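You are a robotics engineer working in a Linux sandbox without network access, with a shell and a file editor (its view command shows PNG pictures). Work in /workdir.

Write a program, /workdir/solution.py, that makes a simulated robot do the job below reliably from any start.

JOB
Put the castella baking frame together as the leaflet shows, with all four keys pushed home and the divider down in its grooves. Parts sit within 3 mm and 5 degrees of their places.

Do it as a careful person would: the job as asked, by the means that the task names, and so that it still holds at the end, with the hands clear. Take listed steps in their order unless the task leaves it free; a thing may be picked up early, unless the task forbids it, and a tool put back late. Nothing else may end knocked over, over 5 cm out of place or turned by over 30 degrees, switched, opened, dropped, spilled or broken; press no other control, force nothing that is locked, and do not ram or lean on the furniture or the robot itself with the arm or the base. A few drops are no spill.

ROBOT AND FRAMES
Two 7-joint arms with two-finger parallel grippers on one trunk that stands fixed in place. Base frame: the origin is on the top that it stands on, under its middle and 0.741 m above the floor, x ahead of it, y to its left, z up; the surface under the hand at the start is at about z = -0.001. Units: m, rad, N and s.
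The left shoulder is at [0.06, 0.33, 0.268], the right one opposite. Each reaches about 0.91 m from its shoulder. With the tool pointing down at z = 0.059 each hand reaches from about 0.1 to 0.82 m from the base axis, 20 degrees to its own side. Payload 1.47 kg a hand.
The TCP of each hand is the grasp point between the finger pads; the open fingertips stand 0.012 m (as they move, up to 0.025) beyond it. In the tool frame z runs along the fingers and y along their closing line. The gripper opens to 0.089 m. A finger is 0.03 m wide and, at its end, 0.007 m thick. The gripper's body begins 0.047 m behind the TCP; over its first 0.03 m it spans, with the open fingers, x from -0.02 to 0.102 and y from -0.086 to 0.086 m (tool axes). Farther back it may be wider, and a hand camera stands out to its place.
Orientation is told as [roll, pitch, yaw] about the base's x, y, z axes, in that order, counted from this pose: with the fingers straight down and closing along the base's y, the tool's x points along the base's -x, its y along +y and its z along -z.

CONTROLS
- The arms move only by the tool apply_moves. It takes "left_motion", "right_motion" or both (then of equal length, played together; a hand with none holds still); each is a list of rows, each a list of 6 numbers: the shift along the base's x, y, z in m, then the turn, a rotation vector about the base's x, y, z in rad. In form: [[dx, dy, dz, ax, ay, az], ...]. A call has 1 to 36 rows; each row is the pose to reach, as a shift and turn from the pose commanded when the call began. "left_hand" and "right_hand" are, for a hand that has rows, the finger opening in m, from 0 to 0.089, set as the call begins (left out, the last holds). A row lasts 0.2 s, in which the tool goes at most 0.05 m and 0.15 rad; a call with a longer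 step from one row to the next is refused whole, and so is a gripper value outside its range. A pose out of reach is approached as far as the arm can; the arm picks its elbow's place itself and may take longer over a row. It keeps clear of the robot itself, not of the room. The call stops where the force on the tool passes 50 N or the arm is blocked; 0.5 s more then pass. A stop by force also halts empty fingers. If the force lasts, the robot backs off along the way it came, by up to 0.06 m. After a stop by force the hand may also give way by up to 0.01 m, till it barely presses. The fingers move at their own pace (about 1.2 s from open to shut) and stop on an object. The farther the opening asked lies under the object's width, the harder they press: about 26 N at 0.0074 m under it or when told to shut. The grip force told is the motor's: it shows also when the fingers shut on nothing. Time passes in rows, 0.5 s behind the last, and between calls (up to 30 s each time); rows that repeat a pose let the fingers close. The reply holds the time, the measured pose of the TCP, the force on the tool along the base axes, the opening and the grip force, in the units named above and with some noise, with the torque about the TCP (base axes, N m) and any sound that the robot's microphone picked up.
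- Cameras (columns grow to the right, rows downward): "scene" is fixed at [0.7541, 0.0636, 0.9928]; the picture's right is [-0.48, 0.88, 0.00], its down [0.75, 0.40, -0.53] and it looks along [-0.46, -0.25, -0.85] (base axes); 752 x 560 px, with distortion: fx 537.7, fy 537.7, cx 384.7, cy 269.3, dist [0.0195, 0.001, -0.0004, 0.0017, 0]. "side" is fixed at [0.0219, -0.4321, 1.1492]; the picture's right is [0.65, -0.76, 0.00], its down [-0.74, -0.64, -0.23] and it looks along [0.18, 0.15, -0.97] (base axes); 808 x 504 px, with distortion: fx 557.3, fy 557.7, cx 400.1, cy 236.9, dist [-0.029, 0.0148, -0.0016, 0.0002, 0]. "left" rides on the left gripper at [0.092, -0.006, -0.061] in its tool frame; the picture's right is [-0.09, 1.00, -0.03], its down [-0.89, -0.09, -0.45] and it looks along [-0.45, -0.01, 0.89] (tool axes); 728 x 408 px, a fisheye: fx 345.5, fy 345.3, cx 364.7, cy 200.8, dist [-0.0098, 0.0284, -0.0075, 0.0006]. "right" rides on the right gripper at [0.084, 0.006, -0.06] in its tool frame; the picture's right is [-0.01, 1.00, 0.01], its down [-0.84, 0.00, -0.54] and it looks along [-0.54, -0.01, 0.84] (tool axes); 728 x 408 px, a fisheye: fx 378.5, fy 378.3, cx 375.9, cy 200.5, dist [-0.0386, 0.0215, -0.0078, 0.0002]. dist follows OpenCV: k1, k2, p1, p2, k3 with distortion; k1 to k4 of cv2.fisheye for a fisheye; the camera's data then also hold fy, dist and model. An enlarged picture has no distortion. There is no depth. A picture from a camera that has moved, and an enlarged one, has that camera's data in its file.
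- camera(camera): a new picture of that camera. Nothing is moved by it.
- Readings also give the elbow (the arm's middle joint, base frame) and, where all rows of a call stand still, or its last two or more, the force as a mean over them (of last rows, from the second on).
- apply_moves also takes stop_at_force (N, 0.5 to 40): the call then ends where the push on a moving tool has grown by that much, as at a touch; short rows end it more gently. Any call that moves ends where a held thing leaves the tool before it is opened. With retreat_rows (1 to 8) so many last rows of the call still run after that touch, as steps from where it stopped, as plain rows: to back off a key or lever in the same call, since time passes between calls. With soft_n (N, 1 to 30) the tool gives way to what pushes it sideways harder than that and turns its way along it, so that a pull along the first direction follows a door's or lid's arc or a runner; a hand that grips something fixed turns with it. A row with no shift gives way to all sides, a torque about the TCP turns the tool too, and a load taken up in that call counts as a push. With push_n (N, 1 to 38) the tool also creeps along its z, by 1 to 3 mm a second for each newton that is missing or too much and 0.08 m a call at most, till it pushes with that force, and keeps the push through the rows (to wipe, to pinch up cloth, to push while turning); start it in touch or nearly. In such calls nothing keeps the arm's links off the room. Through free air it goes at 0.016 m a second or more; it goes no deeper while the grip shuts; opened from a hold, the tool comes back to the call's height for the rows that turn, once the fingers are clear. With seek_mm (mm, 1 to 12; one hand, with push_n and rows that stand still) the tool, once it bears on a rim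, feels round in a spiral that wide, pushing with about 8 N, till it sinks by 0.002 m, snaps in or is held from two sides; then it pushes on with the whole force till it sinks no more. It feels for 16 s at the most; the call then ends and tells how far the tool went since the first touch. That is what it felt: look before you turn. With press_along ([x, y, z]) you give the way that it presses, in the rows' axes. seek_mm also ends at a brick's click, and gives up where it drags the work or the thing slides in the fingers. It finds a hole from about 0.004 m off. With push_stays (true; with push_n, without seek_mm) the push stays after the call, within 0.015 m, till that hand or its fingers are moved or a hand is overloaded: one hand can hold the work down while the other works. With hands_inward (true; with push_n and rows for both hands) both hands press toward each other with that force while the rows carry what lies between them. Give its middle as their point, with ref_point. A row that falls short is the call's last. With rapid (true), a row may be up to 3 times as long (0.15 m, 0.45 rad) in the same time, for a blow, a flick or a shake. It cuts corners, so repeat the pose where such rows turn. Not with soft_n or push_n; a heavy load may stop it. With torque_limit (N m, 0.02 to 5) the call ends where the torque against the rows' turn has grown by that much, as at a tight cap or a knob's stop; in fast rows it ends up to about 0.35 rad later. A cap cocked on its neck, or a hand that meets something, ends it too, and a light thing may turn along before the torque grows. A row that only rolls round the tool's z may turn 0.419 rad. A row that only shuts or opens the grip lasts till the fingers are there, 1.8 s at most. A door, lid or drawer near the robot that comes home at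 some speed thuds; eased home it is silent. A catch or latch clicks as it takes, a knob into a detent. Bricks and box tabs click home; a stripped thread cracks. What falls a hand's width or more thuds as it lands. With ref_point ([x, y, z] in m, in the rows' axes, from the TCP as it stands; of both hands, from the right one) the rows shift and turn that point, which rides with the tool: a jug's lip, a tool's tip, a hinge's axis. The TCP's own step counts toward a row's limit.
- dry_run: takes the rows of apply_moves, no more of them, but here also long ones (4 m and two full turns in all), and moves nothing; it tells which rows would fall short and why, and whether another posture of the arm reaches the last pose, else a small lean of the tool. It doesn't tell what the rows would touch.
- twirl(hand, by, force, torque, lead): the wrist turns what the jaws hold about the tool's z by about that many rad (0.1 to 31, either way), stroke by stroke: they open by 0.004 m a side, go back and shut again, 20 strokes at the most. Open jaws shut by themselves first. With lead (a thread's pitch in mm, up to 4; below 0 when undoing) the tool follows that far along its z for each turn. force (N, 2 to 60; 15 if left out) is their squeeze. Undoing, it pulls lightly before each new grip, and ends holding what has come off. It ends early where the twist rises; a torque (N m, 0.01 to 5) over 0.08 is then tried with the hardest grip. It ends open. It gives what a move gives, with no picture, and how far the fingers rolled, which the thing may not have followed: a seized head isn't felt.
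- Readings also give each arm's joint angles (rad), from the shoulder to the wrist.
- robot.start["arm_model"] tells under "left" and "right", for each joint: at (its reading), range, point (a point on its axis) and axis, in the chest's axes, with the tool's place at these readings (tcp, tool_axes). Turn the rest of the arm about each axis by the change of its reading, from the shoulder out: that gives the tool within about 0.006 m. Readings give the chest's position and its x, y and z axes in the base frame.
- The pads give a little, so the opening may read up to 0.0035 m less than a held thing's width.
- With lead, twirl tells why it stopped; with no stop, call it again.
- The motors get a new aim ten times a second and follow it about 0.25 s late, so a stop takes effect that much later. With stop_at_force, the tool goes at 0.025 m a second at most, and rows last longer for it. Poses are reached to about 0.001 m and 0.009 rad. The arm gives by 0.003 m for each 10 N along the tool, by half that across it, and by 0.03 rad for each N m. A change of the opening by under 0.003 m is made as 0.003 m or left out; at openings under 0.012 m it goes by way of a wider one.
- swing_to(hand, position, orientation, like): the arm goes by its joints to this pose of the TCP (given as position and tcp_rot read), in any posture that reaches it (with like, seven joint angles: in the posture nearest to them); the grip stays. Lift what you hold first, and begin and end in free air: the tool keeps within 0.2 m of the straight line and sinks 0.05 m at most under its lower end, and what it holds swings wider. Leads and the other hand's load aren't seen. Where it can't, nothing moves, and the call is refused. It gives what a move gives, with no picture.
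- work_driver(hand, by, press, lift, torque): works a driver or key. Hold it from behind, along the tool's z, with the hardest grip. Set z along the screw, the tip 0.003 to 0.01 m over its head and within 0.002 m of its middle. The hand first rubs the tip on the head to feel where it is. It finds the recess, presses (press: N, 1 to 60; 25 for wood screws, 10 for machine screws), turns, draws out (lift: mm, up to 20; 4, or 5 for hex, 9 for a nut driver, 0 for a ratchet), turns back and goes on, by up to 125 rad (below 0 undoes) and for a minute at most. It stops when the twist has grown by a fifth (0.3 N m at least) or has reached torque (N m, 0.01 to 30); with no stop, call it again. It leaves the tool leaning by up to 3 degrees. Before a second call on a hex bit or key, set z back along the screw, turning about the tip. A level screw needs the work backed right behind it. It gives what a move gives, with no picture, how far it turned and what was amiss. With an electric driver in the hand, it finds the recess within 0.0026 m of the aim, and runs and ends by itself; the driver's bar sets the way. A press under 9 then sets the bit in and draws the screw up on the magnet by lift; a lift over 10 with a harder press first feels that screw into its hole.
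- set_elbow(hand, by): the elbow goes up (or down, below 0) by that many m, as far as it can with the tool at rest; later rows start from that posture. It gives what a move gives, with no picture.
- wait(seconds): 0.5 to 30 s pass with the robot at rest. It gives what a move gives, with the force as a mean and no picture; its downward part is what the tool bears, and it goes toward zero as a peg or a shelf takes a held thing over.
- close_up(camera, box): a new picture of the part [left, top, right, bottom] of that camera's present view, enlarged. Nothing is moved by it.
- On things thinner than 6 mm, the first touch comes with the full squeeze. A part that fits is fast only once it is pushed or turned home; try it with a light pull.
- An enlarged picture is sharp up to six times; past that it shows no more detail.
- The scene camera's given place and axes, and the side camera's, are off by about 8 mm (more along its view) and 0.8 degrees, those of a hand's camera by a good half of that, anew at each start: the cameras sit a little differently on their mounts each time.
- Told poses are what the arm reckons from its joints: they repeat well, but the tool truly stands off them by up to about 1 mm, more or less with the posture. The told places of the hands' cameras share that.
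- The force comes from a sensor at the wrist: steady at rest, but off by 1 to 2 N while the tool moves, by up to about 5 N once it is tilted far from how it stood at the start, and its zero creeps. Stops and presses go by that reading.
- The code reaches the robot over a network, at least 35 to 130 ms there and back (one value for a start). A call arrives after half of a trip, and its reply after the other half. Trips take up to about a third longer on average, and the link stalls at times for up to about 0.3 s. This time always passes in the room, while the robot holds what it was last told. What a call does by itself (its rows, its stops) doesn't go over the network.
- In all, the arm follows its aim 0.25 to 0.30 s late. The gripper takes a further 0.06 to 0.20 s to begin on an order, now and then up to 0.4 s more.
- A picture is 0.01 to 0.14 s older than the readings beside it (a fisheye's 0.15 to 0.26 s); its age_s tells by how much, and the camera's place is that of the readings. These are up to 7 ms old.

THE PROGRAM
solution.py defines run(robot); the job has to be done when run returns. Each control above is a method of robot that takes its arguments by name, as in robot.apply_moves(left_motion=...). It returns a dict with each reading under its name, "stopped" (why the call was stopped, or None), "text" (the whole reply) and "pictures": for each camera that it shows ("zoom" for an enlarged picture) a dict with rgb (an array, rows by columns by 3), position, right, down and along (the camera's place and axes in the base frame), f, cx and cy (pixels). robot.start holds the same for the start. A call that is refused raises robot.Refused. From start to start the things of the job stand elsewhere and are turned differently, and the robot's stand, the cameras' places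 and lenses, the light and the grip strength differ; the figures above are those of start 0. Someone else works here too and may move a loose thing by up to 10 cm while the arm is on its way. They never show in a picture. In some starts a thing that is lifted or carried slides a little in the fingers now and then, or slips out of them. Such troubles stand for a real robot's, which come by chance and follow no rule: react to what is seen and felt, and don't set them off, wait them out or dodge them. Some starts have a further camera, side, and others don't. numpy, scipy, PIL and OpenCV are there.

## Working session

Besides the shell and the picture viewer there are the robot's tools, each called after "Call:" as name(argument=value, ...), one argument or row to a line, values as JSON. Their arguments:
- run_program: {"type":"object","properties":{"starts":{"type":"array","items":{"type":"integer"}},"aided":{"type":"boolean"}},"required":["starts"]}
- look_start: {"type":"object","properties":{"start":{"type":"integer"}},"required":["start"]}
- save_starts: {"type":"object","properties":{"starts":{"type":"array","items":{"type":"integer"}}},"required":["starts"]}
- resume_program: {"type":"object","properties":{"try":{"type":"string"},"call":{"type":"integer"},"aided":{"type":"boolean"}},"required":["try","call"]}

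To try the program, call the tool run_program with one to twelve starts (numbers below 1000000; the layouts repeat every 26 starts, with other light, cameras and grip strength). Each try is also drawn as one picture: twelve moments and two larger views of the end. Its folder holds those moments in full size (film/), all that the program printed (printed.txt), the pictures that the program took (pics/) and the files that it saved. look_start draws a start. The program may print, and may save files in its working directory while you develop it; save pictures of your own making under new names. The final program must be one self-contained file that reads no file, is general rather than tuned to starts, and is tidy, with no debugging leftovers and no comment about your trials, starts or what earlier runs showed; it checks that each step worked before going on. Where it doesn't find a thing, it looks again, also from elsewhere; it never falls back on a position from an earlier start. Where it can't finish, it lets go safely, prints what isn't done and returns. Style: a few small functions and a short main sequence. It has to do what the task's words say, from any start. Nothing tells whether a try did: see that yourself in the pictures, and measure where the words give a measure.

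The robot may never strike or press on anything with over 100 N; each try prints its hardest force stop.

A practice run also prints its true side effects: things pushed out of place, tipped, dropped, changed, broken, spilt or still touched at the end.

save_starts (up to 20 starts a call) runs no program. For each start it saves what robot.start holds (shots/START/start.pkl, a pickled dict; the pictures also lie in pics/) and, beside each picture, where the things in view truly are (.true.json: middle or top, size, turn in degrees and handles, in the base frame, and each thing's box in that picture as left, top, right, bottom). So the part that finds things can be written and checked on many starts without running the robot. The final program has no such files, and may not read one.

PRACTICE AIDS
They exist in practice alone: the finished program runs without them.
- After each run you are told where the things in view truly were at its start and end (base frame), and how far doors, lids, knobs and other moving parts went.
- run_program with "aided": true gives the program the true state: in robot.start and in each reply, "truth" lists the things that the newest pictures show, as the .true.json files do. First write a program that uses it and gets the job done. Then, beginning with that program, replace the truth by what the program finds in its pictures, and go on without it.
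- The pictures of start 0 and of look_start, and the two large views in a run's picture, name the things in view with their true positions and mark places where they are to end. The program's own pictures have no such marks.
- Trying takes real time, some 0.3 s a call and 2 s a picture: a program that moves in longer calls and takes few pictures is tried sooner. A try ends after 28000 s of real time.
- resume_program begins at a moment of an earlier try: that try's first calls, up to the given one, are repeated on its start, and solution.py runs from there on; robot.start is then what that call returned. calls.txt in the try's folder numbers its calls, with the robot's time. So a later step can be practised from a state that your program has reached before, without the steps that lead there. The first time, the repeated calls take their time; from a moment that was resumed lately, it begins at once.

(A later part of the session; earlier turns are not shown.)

```bash
cd /workdir; cat dev/p1_*.py dev/p2_*.py
```

```text
"""Puts the castella baking frame together: a side, both ends, the other side, four keys, the divider.

Parts are found by fitting their edges to the pictures, which also calibrates the cameras.
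Every move is checked beforehand against a box model of the arms and the bench, and every
step is checked afterwards by looking.
"""
import collections
import functools
import itertools

import cv2
import numpy as np
from scipy.spatial.transform import Rotation

X, Y, Z = np.eye(3)
NIL = np.zeros(3)
MM = 0.001
inv, norm = np.linalg.inv, np.linalg.norm


class Setback(Exception):
    """A step did not go as planned, so it has to be planned again from what is seen now."""


def attempt(step, *arguments):
    """The step's result, or None where it meets a setback."""
    try:
        return step(*arguments)
    except Setback:
        return None


# ---------------------------------------------------------------- poses and boxes

def unit(v):
    return v / (norm(v, axis=-1, keepdims=True) + 1e-12)


def dot(a, b):
    return np.einsum("...i,...i", a, b)


def pose(at=NIL, turn=NIL):
    """4 x 4 poses from places and rotation vectors."""
    turn = np.array(turn, float)
    T = np.zeros(np.broadcast_shapes(np.shape(at), turn.shape)[:-1] + (4, 4))
    T[..., :3, :3] = Rotation.from_rotvec(turn.reshape(-1, 3)).as_matrix().reshape(turn.shape + (3,))
    T[..., :3, 3], T[..., 3, 3] = at, 1
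    return T


def framed(at, x, y, z):
    """4 x 4 poses from places and axes."""
    top = np.stack(np.broadcast_arrays(x, y, z, at), -1)
    return np.concatenate([top, np.broadcast_to([0, 0, 0, 1.0], top.shape[:-2] + (1, 4))], -2)


def place(T):
    return T[..., :3, 3]


def axis(T, k):
    return T[..., :3, k]


def apply(T, points):
    return points @ T[..., :3, :3].swapaxes(-1, -2) + place(T)[..., None, :]


def moved(T, shift=NIL, turn=NIL):
    """T shifted, and turned about its own origin, in base axes."""
    result = pose(shift, turn) @ T
    result[..., :3, 3] = place(T) + shift
    return result


def plumb(T):
    """T, turned as little as it takes to set one of its axes upright."""
    k = np.argmax(abs(T[2, :3]))
    return moved(T, turn=Rotation.align_vectors([Z * np.sign(T[2, k])], [axis(T, k)])[0].as_rotvec())


def change(a, b):
    """The shift and turn that take pose a to the poses b."""
    turn = b[..., :3, :3] @ a[..., :3, :3].swapaxes(-1, -2)
    turn = Rotation.from_matrix(turn.reshape(-1, 3, 3)).as_rotvec().reshape(turn.shape[:-1])
    return np.concatenate([place(b) - place(a), turn], -1)


def near(a, b, shift, turn):
    way = change(a, b)
    return (norm(way[..., :3], axis=-1) < shift) & (norm(way[..., 3:], axis=-1) < turn)


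def line(a, b, step, turn=0.1):
    """Evenly spaced poses from a to b."""
    way = change(a, b)
    t = np.linspace(0, 1, 2 + int(max(norm(way[:3]) / step, norm(way[3:]) / turn)))[:, None]
    return moved(a, t * way[:3], t * way[3:])


def choices(*values):
    """Every combination of the values, as one column for each kind."""
    return [column.reshape(-1, 1) for column in np.meshgrid(*values)]


def boxes(*spans):
    """Boxes (three axes, middle, half sizes) from spans x0, x1, y0, y1, z0, z1 in mm."""
    spans = np.reshape(spans, (-1, 3, 2)) * MM
    axes = np.broadcast_to(np.eye(3), (len(spans), 3, 3))
    return np.concatenate([axes, spans.mean(2)[:, None], np.ptp(spans, axis=2)[:, None] / 2], 1)


def placed(T, solid, scale=1.0):
    """The boxes of a solid at each of the poses T."""
    result = (solid * np.c_[[1, 1, 1, scale, scale]]) @ T[..., None, :3, :3].swapaxes(-1, -2)
    result[..., 3, :] += place(T)[..., None, :]
    result[..., 4, :] = solid[:, 4] * scale
    return result


def grown(solid, margin):
    return solid + np.c_[[0, 0, 0, 0, margin]]


def covered(points, solid):
    """Which of the points lie in one of the boxes."""
    return sum(((abs((points - box[3]) @ box[:3].T) < box[4]).all(1) for box in solid), np.zeros(len(points))) > 0


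def separation(a, b):
    """How far apart boxes are, pair by pair, along their best separating axis."""
    a, b = (np.ascontiguousarray(np.moveaxis(c, 0, -1), np.float32) for c in (a, b))
    crossed = np.cross(a[:3, None], b[None, :3], axis=2).reshape((9,) + a.shape[1:])
    ways = np.ascontiguousarray(np.concatenate([a[:3], b[:3], crossed + 1e-4]))
    spokes = np.concatenate([a[:3] * a[4, :, None], b[:3] * b[4, :, None], a[3:4] - b[3:4]])
    spans = abs(np.einsum("win,kin->kwn", ways, spokes))
    return ((spans[6] - spans[:6].sum(0)) / norm(ways, axis=1)).max(0)


def gap(solids, others, enough=0.03):
    """The clearance, up to `enough`, between each of the solids and the other boxes."""
    own = solids.reshape(-1, 5, 3)
    reach, other_reach = (np.einsum("nki,nk->in", abs(c[:, :3]), c[:, 4]) for c in (own, others))
    i, j = np.nonzero(np.all([abs(own[:, 3, k, None] - others[:, 3, k]) < reach[k, :, None] + (other_reach[k] + enough)
                              for k in range(3)], 0))
    result = np.full(len(own), float(enough))
    for first in range(0, len(i), 2000):
        batch = slice(first, first + 2000)
        np.minimum.at(result, i[batch], separation(own[i[batch]], others[j[batch]]).astype(float))
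    return result.reshape(solids.shape[:-2]).min(-1)


def first_hit(eye, rays, solid):
    """How far each ray from the eye goes before it enters one of the boxes."""
    start = dot(solid[:, :3], (eye - solid[:, 3])[:, None]).astype(np.float32)
    half = (solid[:, 4] - 0.02 * MM).astype(np.float32)
    enter, leave = -np.inf, np.inf
    for k in range(3):
        pace = (1 / (rays @ solid[:, k].T + 1e-9)).astype(np.float32)
        middle, span = -start[:, k] * pace, half[:, k] * abs(pace)
        enter, leave = np.maximum(enter, middle - span), np.minimum(leave, middle + span)
    return np.where((enter < leave) & (enter > 0), enter, np.inf).min(1, initial=np.inf)


# ---------------------------------------------------------------- the parts' shapes

def ring(points):
    return list(zip(points, points[1:] + points[:1]))


def loft(*rings):
    """The edges of a solid that runs through these rings of points."""
    rails = [edge for a, b in zip(rings, rings[1:]) for edge in zip(a, b)]
    return ring(rings[0]) + ring(rings[-1]) + rails


def level_ring(x0, x1, y, z):
    return [(x0, -y, z), (x1, -y, z), (x1, y, z), (x0, y, z)]


def both_ends(edges):
    return edges + [[(-x, y, z) for x, y, z in edge] for edge in edges]


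class Shape:
    """A part at its nominal size, given in mm: x runs along it, y through it and z up."""

    def __init__(self, name, edges, bulk, solid=None, alike=(), similar=(), spacing=7, bevel=0):
        self.name = name
        self.bulk = boxes(*bulk)                    # its outline; the first box is the one to grip
        self.solid = boxes(*(solid or bulk))        # with its holes
        self.half = (abs(self.bulk[:, 3]) + self.bulk[:, 4]).max(0)
        self.alike = pose(turn=np.pi * np.array([NIL, *alike]))         # half turns that change nothing
        self.similar = pose(turn=np.pi * np.array([NIL, *similar]))     # half turns that change little
        points, tangents = [], []
        for a, b in np.array(edges, float):
            count = max(2 + 2 * bevel, round(norm(b - a) / spacing))
            points += [a + (b - a) * (k + 1) / (count + 1) for k in range(count)]
            tangents += [unit(b - a)] * count
        self.points, self.tangents = np.array(points) * MM, np.array(tangents)
        self.bevels = bevel * MM * (abs(self.points - self.bulk[0, 3]) < self.bulk[0, 4] + 1e-6).all(1)
        around = unit(np.array(list(itertools.product((-2, -0.7, 0.7, 2), repeat=3))))
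        self.inward = unit(self.contains(self.points[:, None] + 2.5 * MM * around) @ around)
        cloud = np.random.default_rng(0).uniform(-1, 1, (400, 3)) * self.half
        self.inside = cloud[self.contains(cloud, MM)][:48]

    def contains(self, points, margin=0.0):
        return (abs(points[..., None, :] - self.solid[:, 3]) < self.solid[:, 4] - margin).all(-1).any(-1)


def side_shape():
    outline = [(-133, -9), (133, -9), (133, 9), (5.6, 9), (5.6, 3.1), (-5.6, 3.1), (-5.6, 9), (-133, 9)]
    mortise = [(90.25, -15.8), (109.75, -15.8), (109.75, 15.8), (90.25, 15.8)]
    edges = loft(*([(x, y, z) for x, y in outline] for z in (-35, 35)))
    edges += both_ends(loft(*([(x, y, z) for x, z in mortise] for y in (-9, 9))))
    solid = [(-6, 6, -9, 3.1, -35, 35)]
    for s in (-1, 1):
        solid += [(5.6 * s, 90.25 * s, -9, 9, -35, 35), (109.75 * s, 133 * s, -9, 9, -35, 35),
                  (90 * s, 110 * s, -9, 9, 15.8, 35), (90 * s, 110 * s, -9, 9, -35, -15.8)]
    return Shape("long side", edges, [(-133, 133, -9, 9, -35, 35)], solid, alike=[Y], similar=[Z])


def end_shape():
    def section(x, y, z):
        return [(x, -y, -z), (x, y, -z), (x, y, z), (x, -y, z)]

    edges = loft(section(99.5, 9, 15.2), section(103.5, 7, 13.2))[4:]
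    for s in (-1, 1):
        edges += ring(level_ring(72.4, 84, 4.35, 15.2 * s)) + [[(55, -9, 35 * s), (55, 9, 35 * s)]]
        for y in (-9, 9):
            steps = [(0, y, 35 * s), (55, y, 35 * s), (55, y, 15.2 * s), (99.5, y, 15.2 * s)]
            edges += list(zip(steps, steps[1:]))
    body = (-55, 55, -9, 9, -35, 35)
    solid = [body] + [(-99.5 - 2 * c, 99.5 + 2 * c, c - 9, 9 - c, c - 15.2, 15.2 - c) for c in (0, 1, 2)]
    return Shape("short end", both_ends(edges), [body, (-103.5, 103.5, -9, 9, -15.2, 15.2)], solid,
                 alike=[X, Y, Z], spacing=5)


def divider_shape():
    rings = [level_ring(c - 60.8, 60.8 - c, 5 - c, z) for c, z in ((1.2, -35), (0, -32), (0, 32), (1.2, 35))]
    solid = [(-60.8, 60.8, -5, 5, -32, 32), (-59.6, 59.6, -3.8, 3.8, -35, 35)]
    return Shape("divider", loft(*rings[1:3]) + ring(rings[0]) + ring(rings[3]), [(-60.8, 60.8, -5, 5, -35, 35)],
                 solid, alike=[X, Y, Z], spacing=6)


def key_shape():
    """The shank is flush with the head on the -x side, which goes against the frame."""
    head, shank = (-11, 11, -7, 7, -2.3, 42.9), (-11, -1, -4, 4, -42.9, -2.3)
    edges = loft(level_ring(-11, 11, 7, -2.3), level_ring(-11, 11, 7, 42.9))
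    edges += loft(level_ring(-11, -1, 4, -2.7), level_ring(-11, -1, 4, -18),
                  level_ring(-11, -4.1, 4, -38.5), level_ring(-10, -5, 2.85, -42.9))[4:]
    solid = [head, (-11, -1, -4, 4, -18, -2), (-11, -2.6, -4, 4, -28, -2), (-11, -4.1, -4, 4, -38.5, -2),
             (-10, -5, -2.85, 2.85, -42.9, -2)]
    return Shape("key", edges, [head, shank], solid, similar=[Z], spacing=3, bevel=1)


def holder_shape():
    edges = loft(level_ring(-119, 119, 14.2, -19.5), level_ring(-119, 119, 14.2, 24.2))
    block = (-119, 119, -14.2, 14.2, -19.5, 24)
    return Shape("key holder", edges, [block, (-125, 125, -31, 31, -24, -18)], [block], alike=[Z])


SIDE, END, DIVIDER, KEY, HOLDER = side_shape(), end_shape(), divider_shape(), key_shape(), holder_shape()
from p1_geometry import *


# ---------------------------------------------------------------- cameras and pictures

class Camera:
    """What has been learnt about one camera: how it sits off its told pose, and its colour cast."""

    def __init__(self, name):
        self.name, self.error, self.tint = name, np.zeros(6), None

    def nudge(self, by):
        self.error = self.error + by


class View:
    """One picture, with the boxes of the robot and of the parts as they stood when it was taken."""

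    def __init__(self, camera, picture, screens):
        self.camera, self.lens, self.error = camera, picture, np.zeros(6)
        rough = framed(*(np.array(picture[k], float) for k in ("position", "right", "down", "along")))
        self.told = pose(place(rough), Rotation.from_matrix(rough[:3, :3]).as_rotvec())
        self.screens = screens
        self.focal = np.array([picture["f"], picture.get("fy", picture["f"])])
        self.middle = np.array([picture["cx"], picture["cy"]]) - 0.5
        self.rgb = cv2.GaussianBlur(picture["rgb"].astype(np.float32), (0, 0), 0.7)
        self.size = np.array(self.rgb.shape[1::-1])
        level = np.log(cv2.GaussianBlur(self.rgb, (0, 0), 0.8) + 8)
        self.tone = np.dstack([level[..., :2] - level[..., 1:], level[..., 1]])
        self.wood = self.redwood = None

    @property
    def T(self):
        return moved(self.told @ pose(*self.camera.error.reshape(2, 3)), *self.error.reshape(2, 3))

    def nudge(self, by):
        self.error = self.error + by

    def radius(self, angle):
        """How far from the picture's middle a ray at this angle to the lens axis lands."""
        k = self.lens.get("dist", np.zeros(5))
        if self.lens.get("model") == "fisheye":
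            return angle * np.polyval([k[3], k[2], k[1], k[0], 1], angle * angle)
        return np.tan(angle) * np.polyval([k[4], k[1], k[0], 1], np.tan(angle) ** 2)

    def project(self, points):
        """The pixels of these points, and which of them are in the picture."""
        T = self.T.astype(points.dtype)
        local = (points - place(T)) @ T[:3, :3]
        off = np.hypot(local[..., 0], local[..., 1]) + 1e-12
        angle = np.arctan2(off, local[..., 2])
        flat = local[..., :2] * (self.radius(np.minimum(angle, 1.1)) / off)[..., None]
        if self.lens.get("model") == "radial":
            skew = np.array(self.lens["dist"][3:1:-1])
            flat = flat * (1 + 2 * flat @ skew)[..., None] + skew * dot(flat, flat)[..., None]
        pixels = flat * self.focal + self.middle
        return pixels, (angle < 0.98) & (pixels > 1).all(-1) & (pixels < self.size - 2).all(-1)

    def rays(self, step):
        """The direction of every step-th pixel."""
        pixels = np.dstack(np.meshgrid(*(np.arange(step // 2, n, step) for n in self.size)))
        flat, angles = (pixels - self.middle) / self.focal, np.linspace(0, 1.1, 100)
        angle = np.interp(norm(flat, axis=2), self.radius(angles), angles)[..., None]
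        return np.dstack([unit(flat) * np.sin(angle), np.cos(angle)]) @ self.T[:3, :3].T

    def sees(self, points, solid=boxes()):
        """Which of the points are in the picture and hidden neither by the robot nor by the solid."""
        seen, eye = self.project(points)[1], place(self.T)
        rays = points[seen] - eye
        seen[seen] = first_hit(eye, unit(rays), np.concatenate([self.screens, solid])) > norm(rays, axis=1) - MM
        return seen

    def mark_wood(self, board_points):
        """Rates each pixel from 0 to 1 as wood, and as the keys' dark red wood, by its tone against the board's."""
        tones = sample(self.tone, self.project(board_points[self.sees(board_points)])[0])
        if self.camera.tint is None and len(tones) > len(board_points) / 5:
            self.camera.tint = np.median(tones[tones[:, 0] < np.percentile(tones[:, 0], 30) + 0.08], 0)
        tone = self.tone - (self.neutral() + [-0.1, 0.21, -0.5] if self.camera.tint is None else self.camera.tint)
        self.wood = np.clip((tone @ [1, 0.45, 0] - 0.09) / 0.14, 0, 1).astype(np.float32)
        self.redwood = np.clip((tone @ [1, -0.3, -0.2] - 0.42) / 0.2, 0, 1).astype(np.float32) * self.wood

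    def hidden(self):
        """The pixels that the robot covers."""
        rays = self.rays(8)
        hidden = np.isfinite(first_hit(place(self.T), rays.reshape(-1, 3), grown(self.screens, MM)))
        return cv2.resize(hidden.reshape(rays.shape[:2]).astype(np.float32), self.size)

    @property
    def maybe_wood(self):
        return np.maximum(self.wood, self.hidden)

    def neutral(self):
        """The tone of the brighter grey things in the picture."""
        pale = self.tone[(norm(self.tone[..., :2] - [0.03, 0.05], axis=2) < 0.2) & (self.rgb.max(2) < 250)]
        blue = pale @ [0, -1, 1]
        return np.median(pale[blue >= np.percentile(blue, 75)], 0) if len(pale) else np.array([0, 0, 5.0])

    def green(self):
        tone = cv2.GaussianBlur(self.tone, (0, 0), 1.5) - self.neutral()
        return (tone @ [-2, 1, 0] > 0.2) & (tone[..., 0] < -0.02)


def sample(image, pixels):
    """The image's values at the nearest pixels."""
    column, row = np.moveaxis(np.rint(pixels).astype(int), -1, 0)
    return image[row.clip(0, image.shape[0] - 1), column.clip(0, image.shape[1] - 1)]


def find_board(views, level):
    """The pose of the green board's top, with x along it, and its half length and width."""
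    cell = 0.005
    grid = np.dstack(np.broadcast_arrays(*np.meshgrid(np.arange(-0.2, 1.2, cell), np.arange(-1, 1, cell)), level))
    votes, looks = np.zeros((2,) + grid.shape[:2])
    for view in views:
        seen = view.sees(grid.reshape(-1, 3)).reshape(looks.shape)
        looks += seen
        votes += seen & sample(view.green(), view.project(grid)[0])
    mask = cv2.morphologyEx((votes > looks / 3.5).astype(np.uint8), cv2.MORPH_OPEN, np.ones((5, 5)))
    count, labels = cv2.connectedComponents(cv2.dilate(mask, np.ones((13, 13))))
    if count < 2:
        raise Setback("the board is not in sight")
    cells = np.argwhere((labels == np.bincount(labels[mask > 0]).argmax()) & (mask > 0))
    points = grid[tuple(cells.T)]
    frames = pose(turn=Z * np.radians(np.arange(0, 180, 0.5))[:, None])
    spans = np.percentile(apply(inv(frames), points), [0.5, 99.5], axis=1)
    best = np.argmin(spans[1, :, 1] - spans[0, :, 1])
    return frames[best] @ pose(spans[:, best].mean(0)), np.ptp(spans[:, best, :2], axis=0) / 2 / 0.99


def print_beside(board, views):
    """How much black print on a pale ground the pictures show along the board's +y edge."""
    along, up = np.random.default_rng(0).uniform(0, 1, (2, 3000))
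    points = apply(board, np.c_[0.36 * along - 0.18, 0.205 + 0.11 * up, 0.03 + 0.19 * up])
    marks = []
    for view in views:
        grey, patch = np.log(view.rgb[..., 1] + 8), np.ones((9, 9))
        ink = (cv2.morphologyEx(grey, cv2.MORPH_BLACKHAT, patch) > 0.25) & (cv2.dilate(grey, patch) > np.percentile(grey, 60))
        marks.append(sample(ink, view.project(points[view.sees(points)])[0]))
    return np.concatenate(marks + [[0]]).mean()
```

```bash
cd /workdir; cat dev/p3_*.py
```

```text
from p2_views import *


# ---------------------------------------------------------------- the robot and the bench

WIDEST = 0.089
MOST_ROWS = 36
RISES = np.array([0, 15, 30, 45, 60, 80, 100, 120, 150, 190, 240, 300, 360]) * MM
PALM = boxes((-24, 24, -46, 46, -85, -47), (-38, 38, -48, 48, -205, -85), (20, 104, -22, 22, -115, -47),
             (-68, -30, -18, 18, -127, -81))
TRUNK = boxes((-110, 55, -65, 65, 0, 135), (-75, 25, -40, 40, 0, 1200))
JOINT_RANGE = np.array([[-2.2, -0.85, -1, 0.75, -1.9, 0.35, -2.93], [2.2, 1.6, 1, 2.95, 1.9, 2.2, 2.93]])
TUCKED, STRETCHED = np.array([[0, -0.62, 0, 2.19, 0, 1.57, 0], [0, 0.1, 0, 1.47, 0, 1.57, 0]])
DOWN = pose(turn=np.pi * Y)


def fingertip(opening):
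    """How far the fingertips stand beyond the TCP."""
    return np.sqrt(0.055 ** 2 - (opening / 2 - 0.009) ** 2) - 0.030


def fingers(opening):
    """The fingers' pads, backs and knuckles as boxes in the tool frame."""
    y, z = opening / 2 / MM, fingertip(opening) / MM
    pieces = (15, 6, 0, 43), (8, 10.5, 5, 43), (13, 22, 42, 56), (13, 42, 54, 80)
    return boxes(*((-x, x, s * y, s * (y + thick), z - root, z - tip) for x, thick, tip, root in pieces for s in (-1, 1)))


class Part:
    def __init__(self, shape, T, resting=True):
        self.shape, self.T, self.resting = shape, T, resting

    def nudge(self, by):
        self.T = moved(self.T, by[:3], by[3:])


class Arm:
    """The joints and links of one arm, which always works with its elbow up."""

    def __init__(self, start, name, tool):
        model = start["arm_model"][name]
        chest = framed(np.array(start["chest position"]), *np.array(start["chest axes"]))
        self.points, self.axes = apply(chest, np.array(model["point"])), unit(np.array(model["axis"]) @ chest[:3, :3].T)
        self.zero, self.tool, self.sense = np.array(model["at"]), tool, np.sign(self.axes[0, 2])
        self.shoulder, _, elbow, wrist, _, flange = self.points[1:]
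        self.upper, self.fore = norm(elbow - self.shoulder), norm(wrist - elbow)
        self.kinks = np.arccos(abs(dot(self.axes[[2, 4]], unit(np.array([elbow - self.shoulder, wrist - elbow])))))
        self.length = dot(place(tool) - wrist, axis(tool, 2))
        heel = place(tool) - self.length * axis(tool, 2)
        self.crank = norm(heel - wrist)
        self.column = placed(pose(self.shoulder), boxes((-65, 65, -65, 65, -270, -60)))
        self.limbs = {}
        for joint, a, b, hinge, inner, outer, thick in ((5, wrist, heel, 5, 52, 52, 50), (3, elbow, wrist, 3, 58, 108, 55),
                                                        (2, self.shoulder, elbow, 3, 102, 60, 58)):
            x, y = unit(b - a), -self.sense * self.axes[hinge]
            limb = boxes((-thick, norm(b - a) / MM + 45, -inner, outer, -thick, thick))
            self.limbs[joint] = placed(framed(a, x, y, np.cross(x, y)), limb)

    def joints(self, T):
        """The joint angles at these tool poses."""
        z = axis(T, 2)
        wrist = heel = place(T) - self.length * z - self.shoulder
        for _ in range(8):
            out, span = unit(wrist * [1, 1, 0]), norm(wrist, axis=-1).clip(0.06, self.upper + self.fore - 1e-6)
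            slope = np.arctan2(dot(wrist, out), wrist[..., 2])
            upper = slope - self.kinks[0] - np.arccos((self.upper ** 2 + span ** 2 - self.fore ** 2) / (2 * self.upper * span))
            fore = slope + self.kinks[1] + np.arccos((self.fore ** 2 + span ** 2 - self.upper ** 2) / (2 * self.fore * span))
            forearm = out * np.sin(fore)[..., None] + Z * np.cos(fore)[..., None]
            hinge = unit(np.cross(forearm, z))
            crank = np.cross(z, hinge)
            wrist = heel - self.crank * crank
        across = np.cross(Z, out)
        return np.stack([self.sense * np.arctan2(out[..., 1], out[..., 0]), upper, 0 * upper, fore - upper,
                         self.sense * np.arctan2(dot(np.cross(across, hinge), forearm), dot(across, hinge)),
                         np.arccos(dot(forearm, z).clip(-1, 1)),
                         self.sense * np.arctan2(-dot(crank, axis(T, 1)), dot(crank, axis(T, 0)))], -1)

    def links(self, angles):
        """How each link has moved, at these joint angles, from where it was at the start."""
        turns = pose(self.points, (angles - self.zero)[..., None] * self.axes) @ pose(-self.points)
        return list(itertools.accumulate(np.moveaxis(turns, -3, 0), np.matmul))

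    def tool_at(self, angles):
        return self.links(angles)[-1] @ self.tool

    def reaches(self, T, leeway=0.0):
        """Which tool poses the arm takes without being stretched, cramped or near a joint's limit."""
        angles, heel = self.joints(T), place(T) - self.length * axis(T, 2) - self.shoulder
        within = (angles > JOINT_RANGE[0] - leeway) & (angles < JOINT_RANGE[1] + leeway)
        return within.all(-1) & (norm(heel[..., :2], axis=-1) > 0.19 - leeway / 4)

    def body(self, T, angles, opening):
        """The boxes of fingers, gripper and arm."""
        links = self.links(angles)
        return np.concatenate([placed(T, np.concatenate([fingers(opening), PALM]))]
                              + [placed(links[joint], limb) for joint, limb in self.limbs.items()], -3)


class Hand(Arm):
    """One arm's readings and moves."""

    def __init__(self, cell, name):
        self.cell, self.name = cell, name
        self.load = self.hold = self.width = self.loose_width = None
        super().__init__(cell.reply, name, self.T)
        self.aim, self.parked = self.T, self.column
        self.bracket = inv(self.T) @ View(None, cell.reply["pictures"][name], None).told

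    def reading(self, what):
        return np.array(self.cell.reply[f"{self.name}_{what}"], float)

    @property
    def T(self):
        return pose(self.reading("position"), Rotation.from_euler("xyz", self.reading("tcp_rot")).as_rotvec()) @ DOWN

    @property
    def angles(self):
        return self.reading("joint angles")

    @property
    def opening(self):
        return float(self.reading("grip_width"))

    @property
    def other(self):
        return next(hand for hand in self.cell.hands if hand is not self)

    def standing(self):
        return self.body(self.T, self.angles, self.opening)

    def room(self, T, opening, obstacles, carried=None, angles=None):
        """The clearance at these tool poses; carried are boxes in the tool frame."""
        body = self.body(T, self.joints(T) if angles is None else angles, opening)
        others = np.concatenate([obstacles, self.cell.furniture, self.cell.ground, TRUNK, self.other.column])
        room = np.minimum(gap(body, others), gap(body[..., :-3, :, :], self.column))
        if carried is not None:
            room = np.minimum(room, gap(placed(T, carried), np.concatenate([others, self.column])))
        return room

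    def present_room(self, T, angles=None, sway=0.0):
        """The clearance at these tool poses for the hand and its load, with all else as it stands."""
        cell = self.cell
        obstacles = np.concatenate([cell.bulk(p for p in cell.parts if p is not self.load), self.other.standing()])
        carried = grown(placed(self.hold, self.load.shape.bulk, cell.scale), sway) if self.load else None
        return self.room(T, self.opening, grown(obstacles, sway), carried, angles)

    def route(self, goal):
        """The poses to go through on a clear way to the goal: up as far as needed, across and down."""
        ends = np.array([self.aim, goal])
        slack = min(self.present_room(self.aim), 0) - 2 * MM, 0
        headroom = RISES[np.cumprod(self.reaches(moved(ends[:, None], Z * RISES[1:, None]), 0.15), 1).sum(1)]

        @functools.cache
        def raised(height):
            rises = (height - place(ends)[:, 2]).clip(0, headroom)
            tops = moved(ends, Z * rises[:, None])
            angles = np.where([[rises[0] > 0], [True]], self.joints(tops), self.angles)
            clear = all(self.present_room(line(*pair, 0.01)).min() > least for *pair, least in zip(ends, tops, slack))
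            return tops, angles, self.present_room(tops, angles).min() if clear else -1

        detours = (0, 0.5), (0.3, 0.5), (0.6, 0.5), (1, 0.5), (1, 0.15), (1, 0.85), (-0.5, 0.5), (-1, 0.5)
        for margin, (tuck, share), height in itertools.product((0.008, 0.0005), detours, place(ends)[:, 2].min() + RISES):
            tops, (first, last), room = raised(height)
            middle = first + share * (last - first)
            middle[1:6] += abs(tuck) * ((TUCKED if tuck > 0 else STRETCHED) - middle)[1:6]
            stops = [first, middle, last] if tuck or abs(last[0] - first[0]) > 1.1 else [first, last]
            angles = np.concatenate([np.linspace(a, b, 48 // (len(stops) - 1)) for a, b in zip(stops, stops[1:])])
            if room > margin and self.present_room(self.tool_at(angles), angles, 0.003 + margin / 2).min() > margin:
                return [tops[0], *map(self.tool_at, stops[1:-1]), tops[1]]
        raise Setback(f"the {self.name} hand has no clear way")

    def travel(self, goal):
        """Takes the hand, and what it holds, through free air to the goal; an idle other hand makes way."""
        if not self.reaches(goal, 0.12):
            raise Setback(f"the {self.name} hand cannot reach its goal")
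        route = attempt(self.route, goal)
        if not route and not self.other.load:
            self.other.park()
        top, *swings = route or self.route(goal)
        for move, T in [(self.glide, top), *((self.swing, T) for T in swings), (self.glide, goal)]:
            move = self.glide if near(self.aim, T, 0.03, 0.15) else move
            if not near(self.aim, T, 0.3 * MM, 0.003) and (move(T) or not near(self.T, T, 0.005, 0.05)):
                self.aim = self.T
                raise Setback(f"the {self.name} hand did not arrive ({self.cell.reply['stopped']})")

    def swing(self, goal):
        orientation = Rotation.from_matrix((goal @ DOWN)[:3, :3]).as_euler("xyz")
        return self.order(self.cell.robot.swing_to, goal, hand=self.name, position=place(goal).tolist(),
                          orientation=orientation.tolist(), like=self.joints(goal).tolist())

    def glide(self, goal, step=0.025, pause=0, opening=None, **options):
        """Goes straight to the goal and stays for `pause` rows; returns why it stopped early, if it did."""
        step = max(step, norm(place(goal) - place(self.aim)) / (MOST_ROWS - 1 - pause))
        rows = change(self.aim, line(self.aim, goal, step)[1:]).tolist()
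        options[f"{self.name}_motion"] = rows + rows[-1:] * pause
        if opening is not None:
            options[f"{self.name}_hand"] = float(min(opening, WIDEST))
        return self.order(self.cell.robot.apply_moves, goal, **options)

    def set_opening(self, opening):
        self.glide(self.aim, opening=opening)

    def order(self, control, goal, **arguments):
        try:
            self.cell.reply = control(**arguments)
        except self.cell.robot.Refused as refusal:
            raise Setback(f"a move of the {self.name} hand was refused ({refusal})") from None
        stopped = self.cell.reply["stopped"]
        self.aim = self.T if stopped else goal
        for hand in self.cell.hands:
            if hand.load:
                hand.check_load(lost=hand is self and "left the tool" in str(stopped))
        return stopped

    def check_load(self, lost=False):
        """Moves the load along with the hand, if the fingers still have it."""
        part = self.load
        way = change(part.T, self.T @ self.hold) * ([1, 1, 0, 0, 0, 1] if part.resting else 1)
        part.T = moved(part.T, way[:3], way[3:])
        if lost or self.opening < self.width - 0.004:
            self.load = None
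            raise Setback(f"a {part.shape.name} slipped out of the {self.name} hand")

    def park(self):
        """Folds the arm and turns it as far out of the way as there is room."""
        sweep, stretch, spin = np.meshgrid(np.arange(0.8, -1.1, -0.2), (0, 0.25, 0.5),
                                           (self.angles[6].clip(-2.2, 2.2), -2, -1, 0, 1, 2), indexing="ij")
        spots = self.tool_at(TUCKED + np.stack([sweep, stretch, 0 * spin, -stretch, 0 * spin, 0 * spin, spin], -1))
        room = self.room(spots, WIDEST, boxes()).min(2).clip(max=0.014)
        free = room.max(1) > 0.005
        for k in free.argmax() + np.flatnonzero(np.cumprod(free[free.argmax():]))[::-1]:
            spot = spots[k, room[k].argmax(), 0]
            if near(self.aim, spot, 0.01, 0.1):
                break
            if attempt(self.route, spot):
                self.travel(spot)
                break
        self.parked = self.standing()


class Cell:
    """The robot and all that is known of the bench in front of it."""

    def __init__(self, robot):
        self.robot, self.reply = robot, robot.start
        self.hands = [Hand(self, "left"), Hand(self, "right")]
        self.cameras = {name: Camera(name) for name in robot.start["pictures"]}
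        self.arms_at_start = np.concatenate([hand.standing() for hand in self.hands])
        self.parts, self.base, self.site, self.calibrated = [], None, boxes(), False
        self.rng, self.unrest = np.random.default_rng(0), 0.0
        self.scale, self.level = 1.0, 0.006
        self.board, self.board_half, self.furniture = None, None, None

    def find_bench(self, views):
        """Finds the board, and sets room aside for the leaflet beside it and for the wall behind that."""
        board, self.board_half = find_board(views, self.level)
        self.board = max((board, moved(board, turn=np.pi * Z)), key=lambda T: print_beside(T, views))
        wall = placed(self.board, boxes((-350, -140, 378, 600, 0, 1500), (-350, 250, 520, 600, 0, 1500)))
        while (touched := gap(wall[:, None], self.arms_at_start) < 0.014).any():
            wall[touched, 3] += 0.005 * axis(self.board, 1)
        leaflet = placed(self.board @ pose(0.178 * Y, -0.52 * X), boxes((-252, 252, 0, 35, -20, 297)))
        self.furniture = np.concatenate([leaflet, wall])
        for view in views:
            self.mark_wood(view)

    @property
    def ground(self):
        x, y = self.board_half / MM
        return placed(moved(self.board, Z * (self.level - self.board[2, 3])),
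                      boxes((-x, x, -y, y, -50, 0), (-3000, 3000, -3000, 3000, -500, -11.5)))

    def nudge(self, by):
        self.level, self.scale = self.level + by[0], self.scale + by[1]

    def settled(self, shape, T):
        """The poses T, raised or lowered to rest on the board; an upright key rests in its holder."""
        height = abs(T[..., 2, :3]) @ shape.half + 0.0067 * (shape is KEY) * (T[..., 2, 2] > 0.99)
        return moved(T, Z * (self.level + self.scale * height - T[..., 2, 3])[..., None])

    def on_board(self, points, margin=0.0):
        return (abs(apply(inv(self.board), points)[..., :2]) < self.board_half - margin).all(-1)

    def bulk(self, parts):
        return np.concatenate([boxes()] + [placed(p.T, p.shape.bulk, self.scale) for p in parts])

    def solid(self, parts):
        return np.concatenate([boxes()] + [placed(p.T, p.shape.solid, self.scale) for p in parts])

    def of(self, shape):
        return [part for part in self.parts if part.shape is shape]

    def view(self, name, picture):
        screens = [TRUNK]
        for hand in self.hands:
            screens += [hand.column, placed(hand.T, fingers(hand.opening)) if hand.name == name else hand.standing()]
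        view = View(self.cameras[name], picture, np.concatenate(screens))
        if self.board is not None:
            self.mark_wood(view)
        return view

    def mark_wood(self, view):
        spots = np.random.default_rng(0).uniform(-0.9, 0.9, (600, 3)) * np.r_[self.board_half, 0]
        view.mark_wood(apply(self.board, spots))

    def picture(self, name):
        return self.view(name, self.robot.camera(camera=name)["pictures"][name])


def aim_camera(hand, target, distance, dislike, lowest=0.0):
    """Points the camera at the target from the free place that dislike(joint angles, camera poses) rates lowest."""
    slants, headings, rolls, far = np.meshgrid(np.radians([0, 15, 30, 45, 60]), np.radians(np.arange(0, 360, 22.5)),
                                               np.radians(np.arange(0, 360, 22.5)), [1, 1.25, 1.6, 2.1])
    turns = [pose(turn=a.reshape(-1, 1) * k) for a, k in ((headings, Z), (np.pi + slants, Y), (rolls, Z))]
    eyes = pose(target) @ turns[0] @ turns[1] @ turns[2] @ pose(-Z * distance * far.reshape(-1, 1))
    tools = eyes @ inv(hand.bracket)
    lean = np.arccos(-tools[:, 2, 2].clip(-1, 1))
    usable = hand.reaches(tools) & (lean < 0.8) & (tools[:, 2, 3] > lowest)
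    cost = dislike(hand.joints(tools[usable]), eyes[usable]) + (0.6 * lean + 1.5 * far.ravel())[usable]
    tools = tools[usable][np.argsort(cost)[:np.isfinite(cost).sum()]]
    for first in range(0, len(tools), 40):
        batch = tools[first:first + 40]
        for tool in batch[hand.present_room(batch) > 0.022][:1]:
            if attempt(hand.route, tool):
                hand.travel(tool)
                return True
    return False


def scan(hand, targets, distance, lowest):
    """Pictures of the targets, with the wrist turned further for each, from steep and from slanted in turn."""
    views, spins = [], np.linspace(2.4, -2.4, len(targets)) * (1 if hand.angles[6] > 0 else -1)
    for target, spin, slant in zip(targets, spins, itertools.cycle((0.0, 0.7))):
        def dislike(angles, eyes):
            return abs(angles[:, 6] - spin) + 1.5 * abs(np.arccos(-eyes[:, 2, 2].clip(-1, 1)) - slant)

        if aim_camera(hand, target, distance, dislike, lowest):
            views.append(hand.cell.picture(hand.name))
    return views
```

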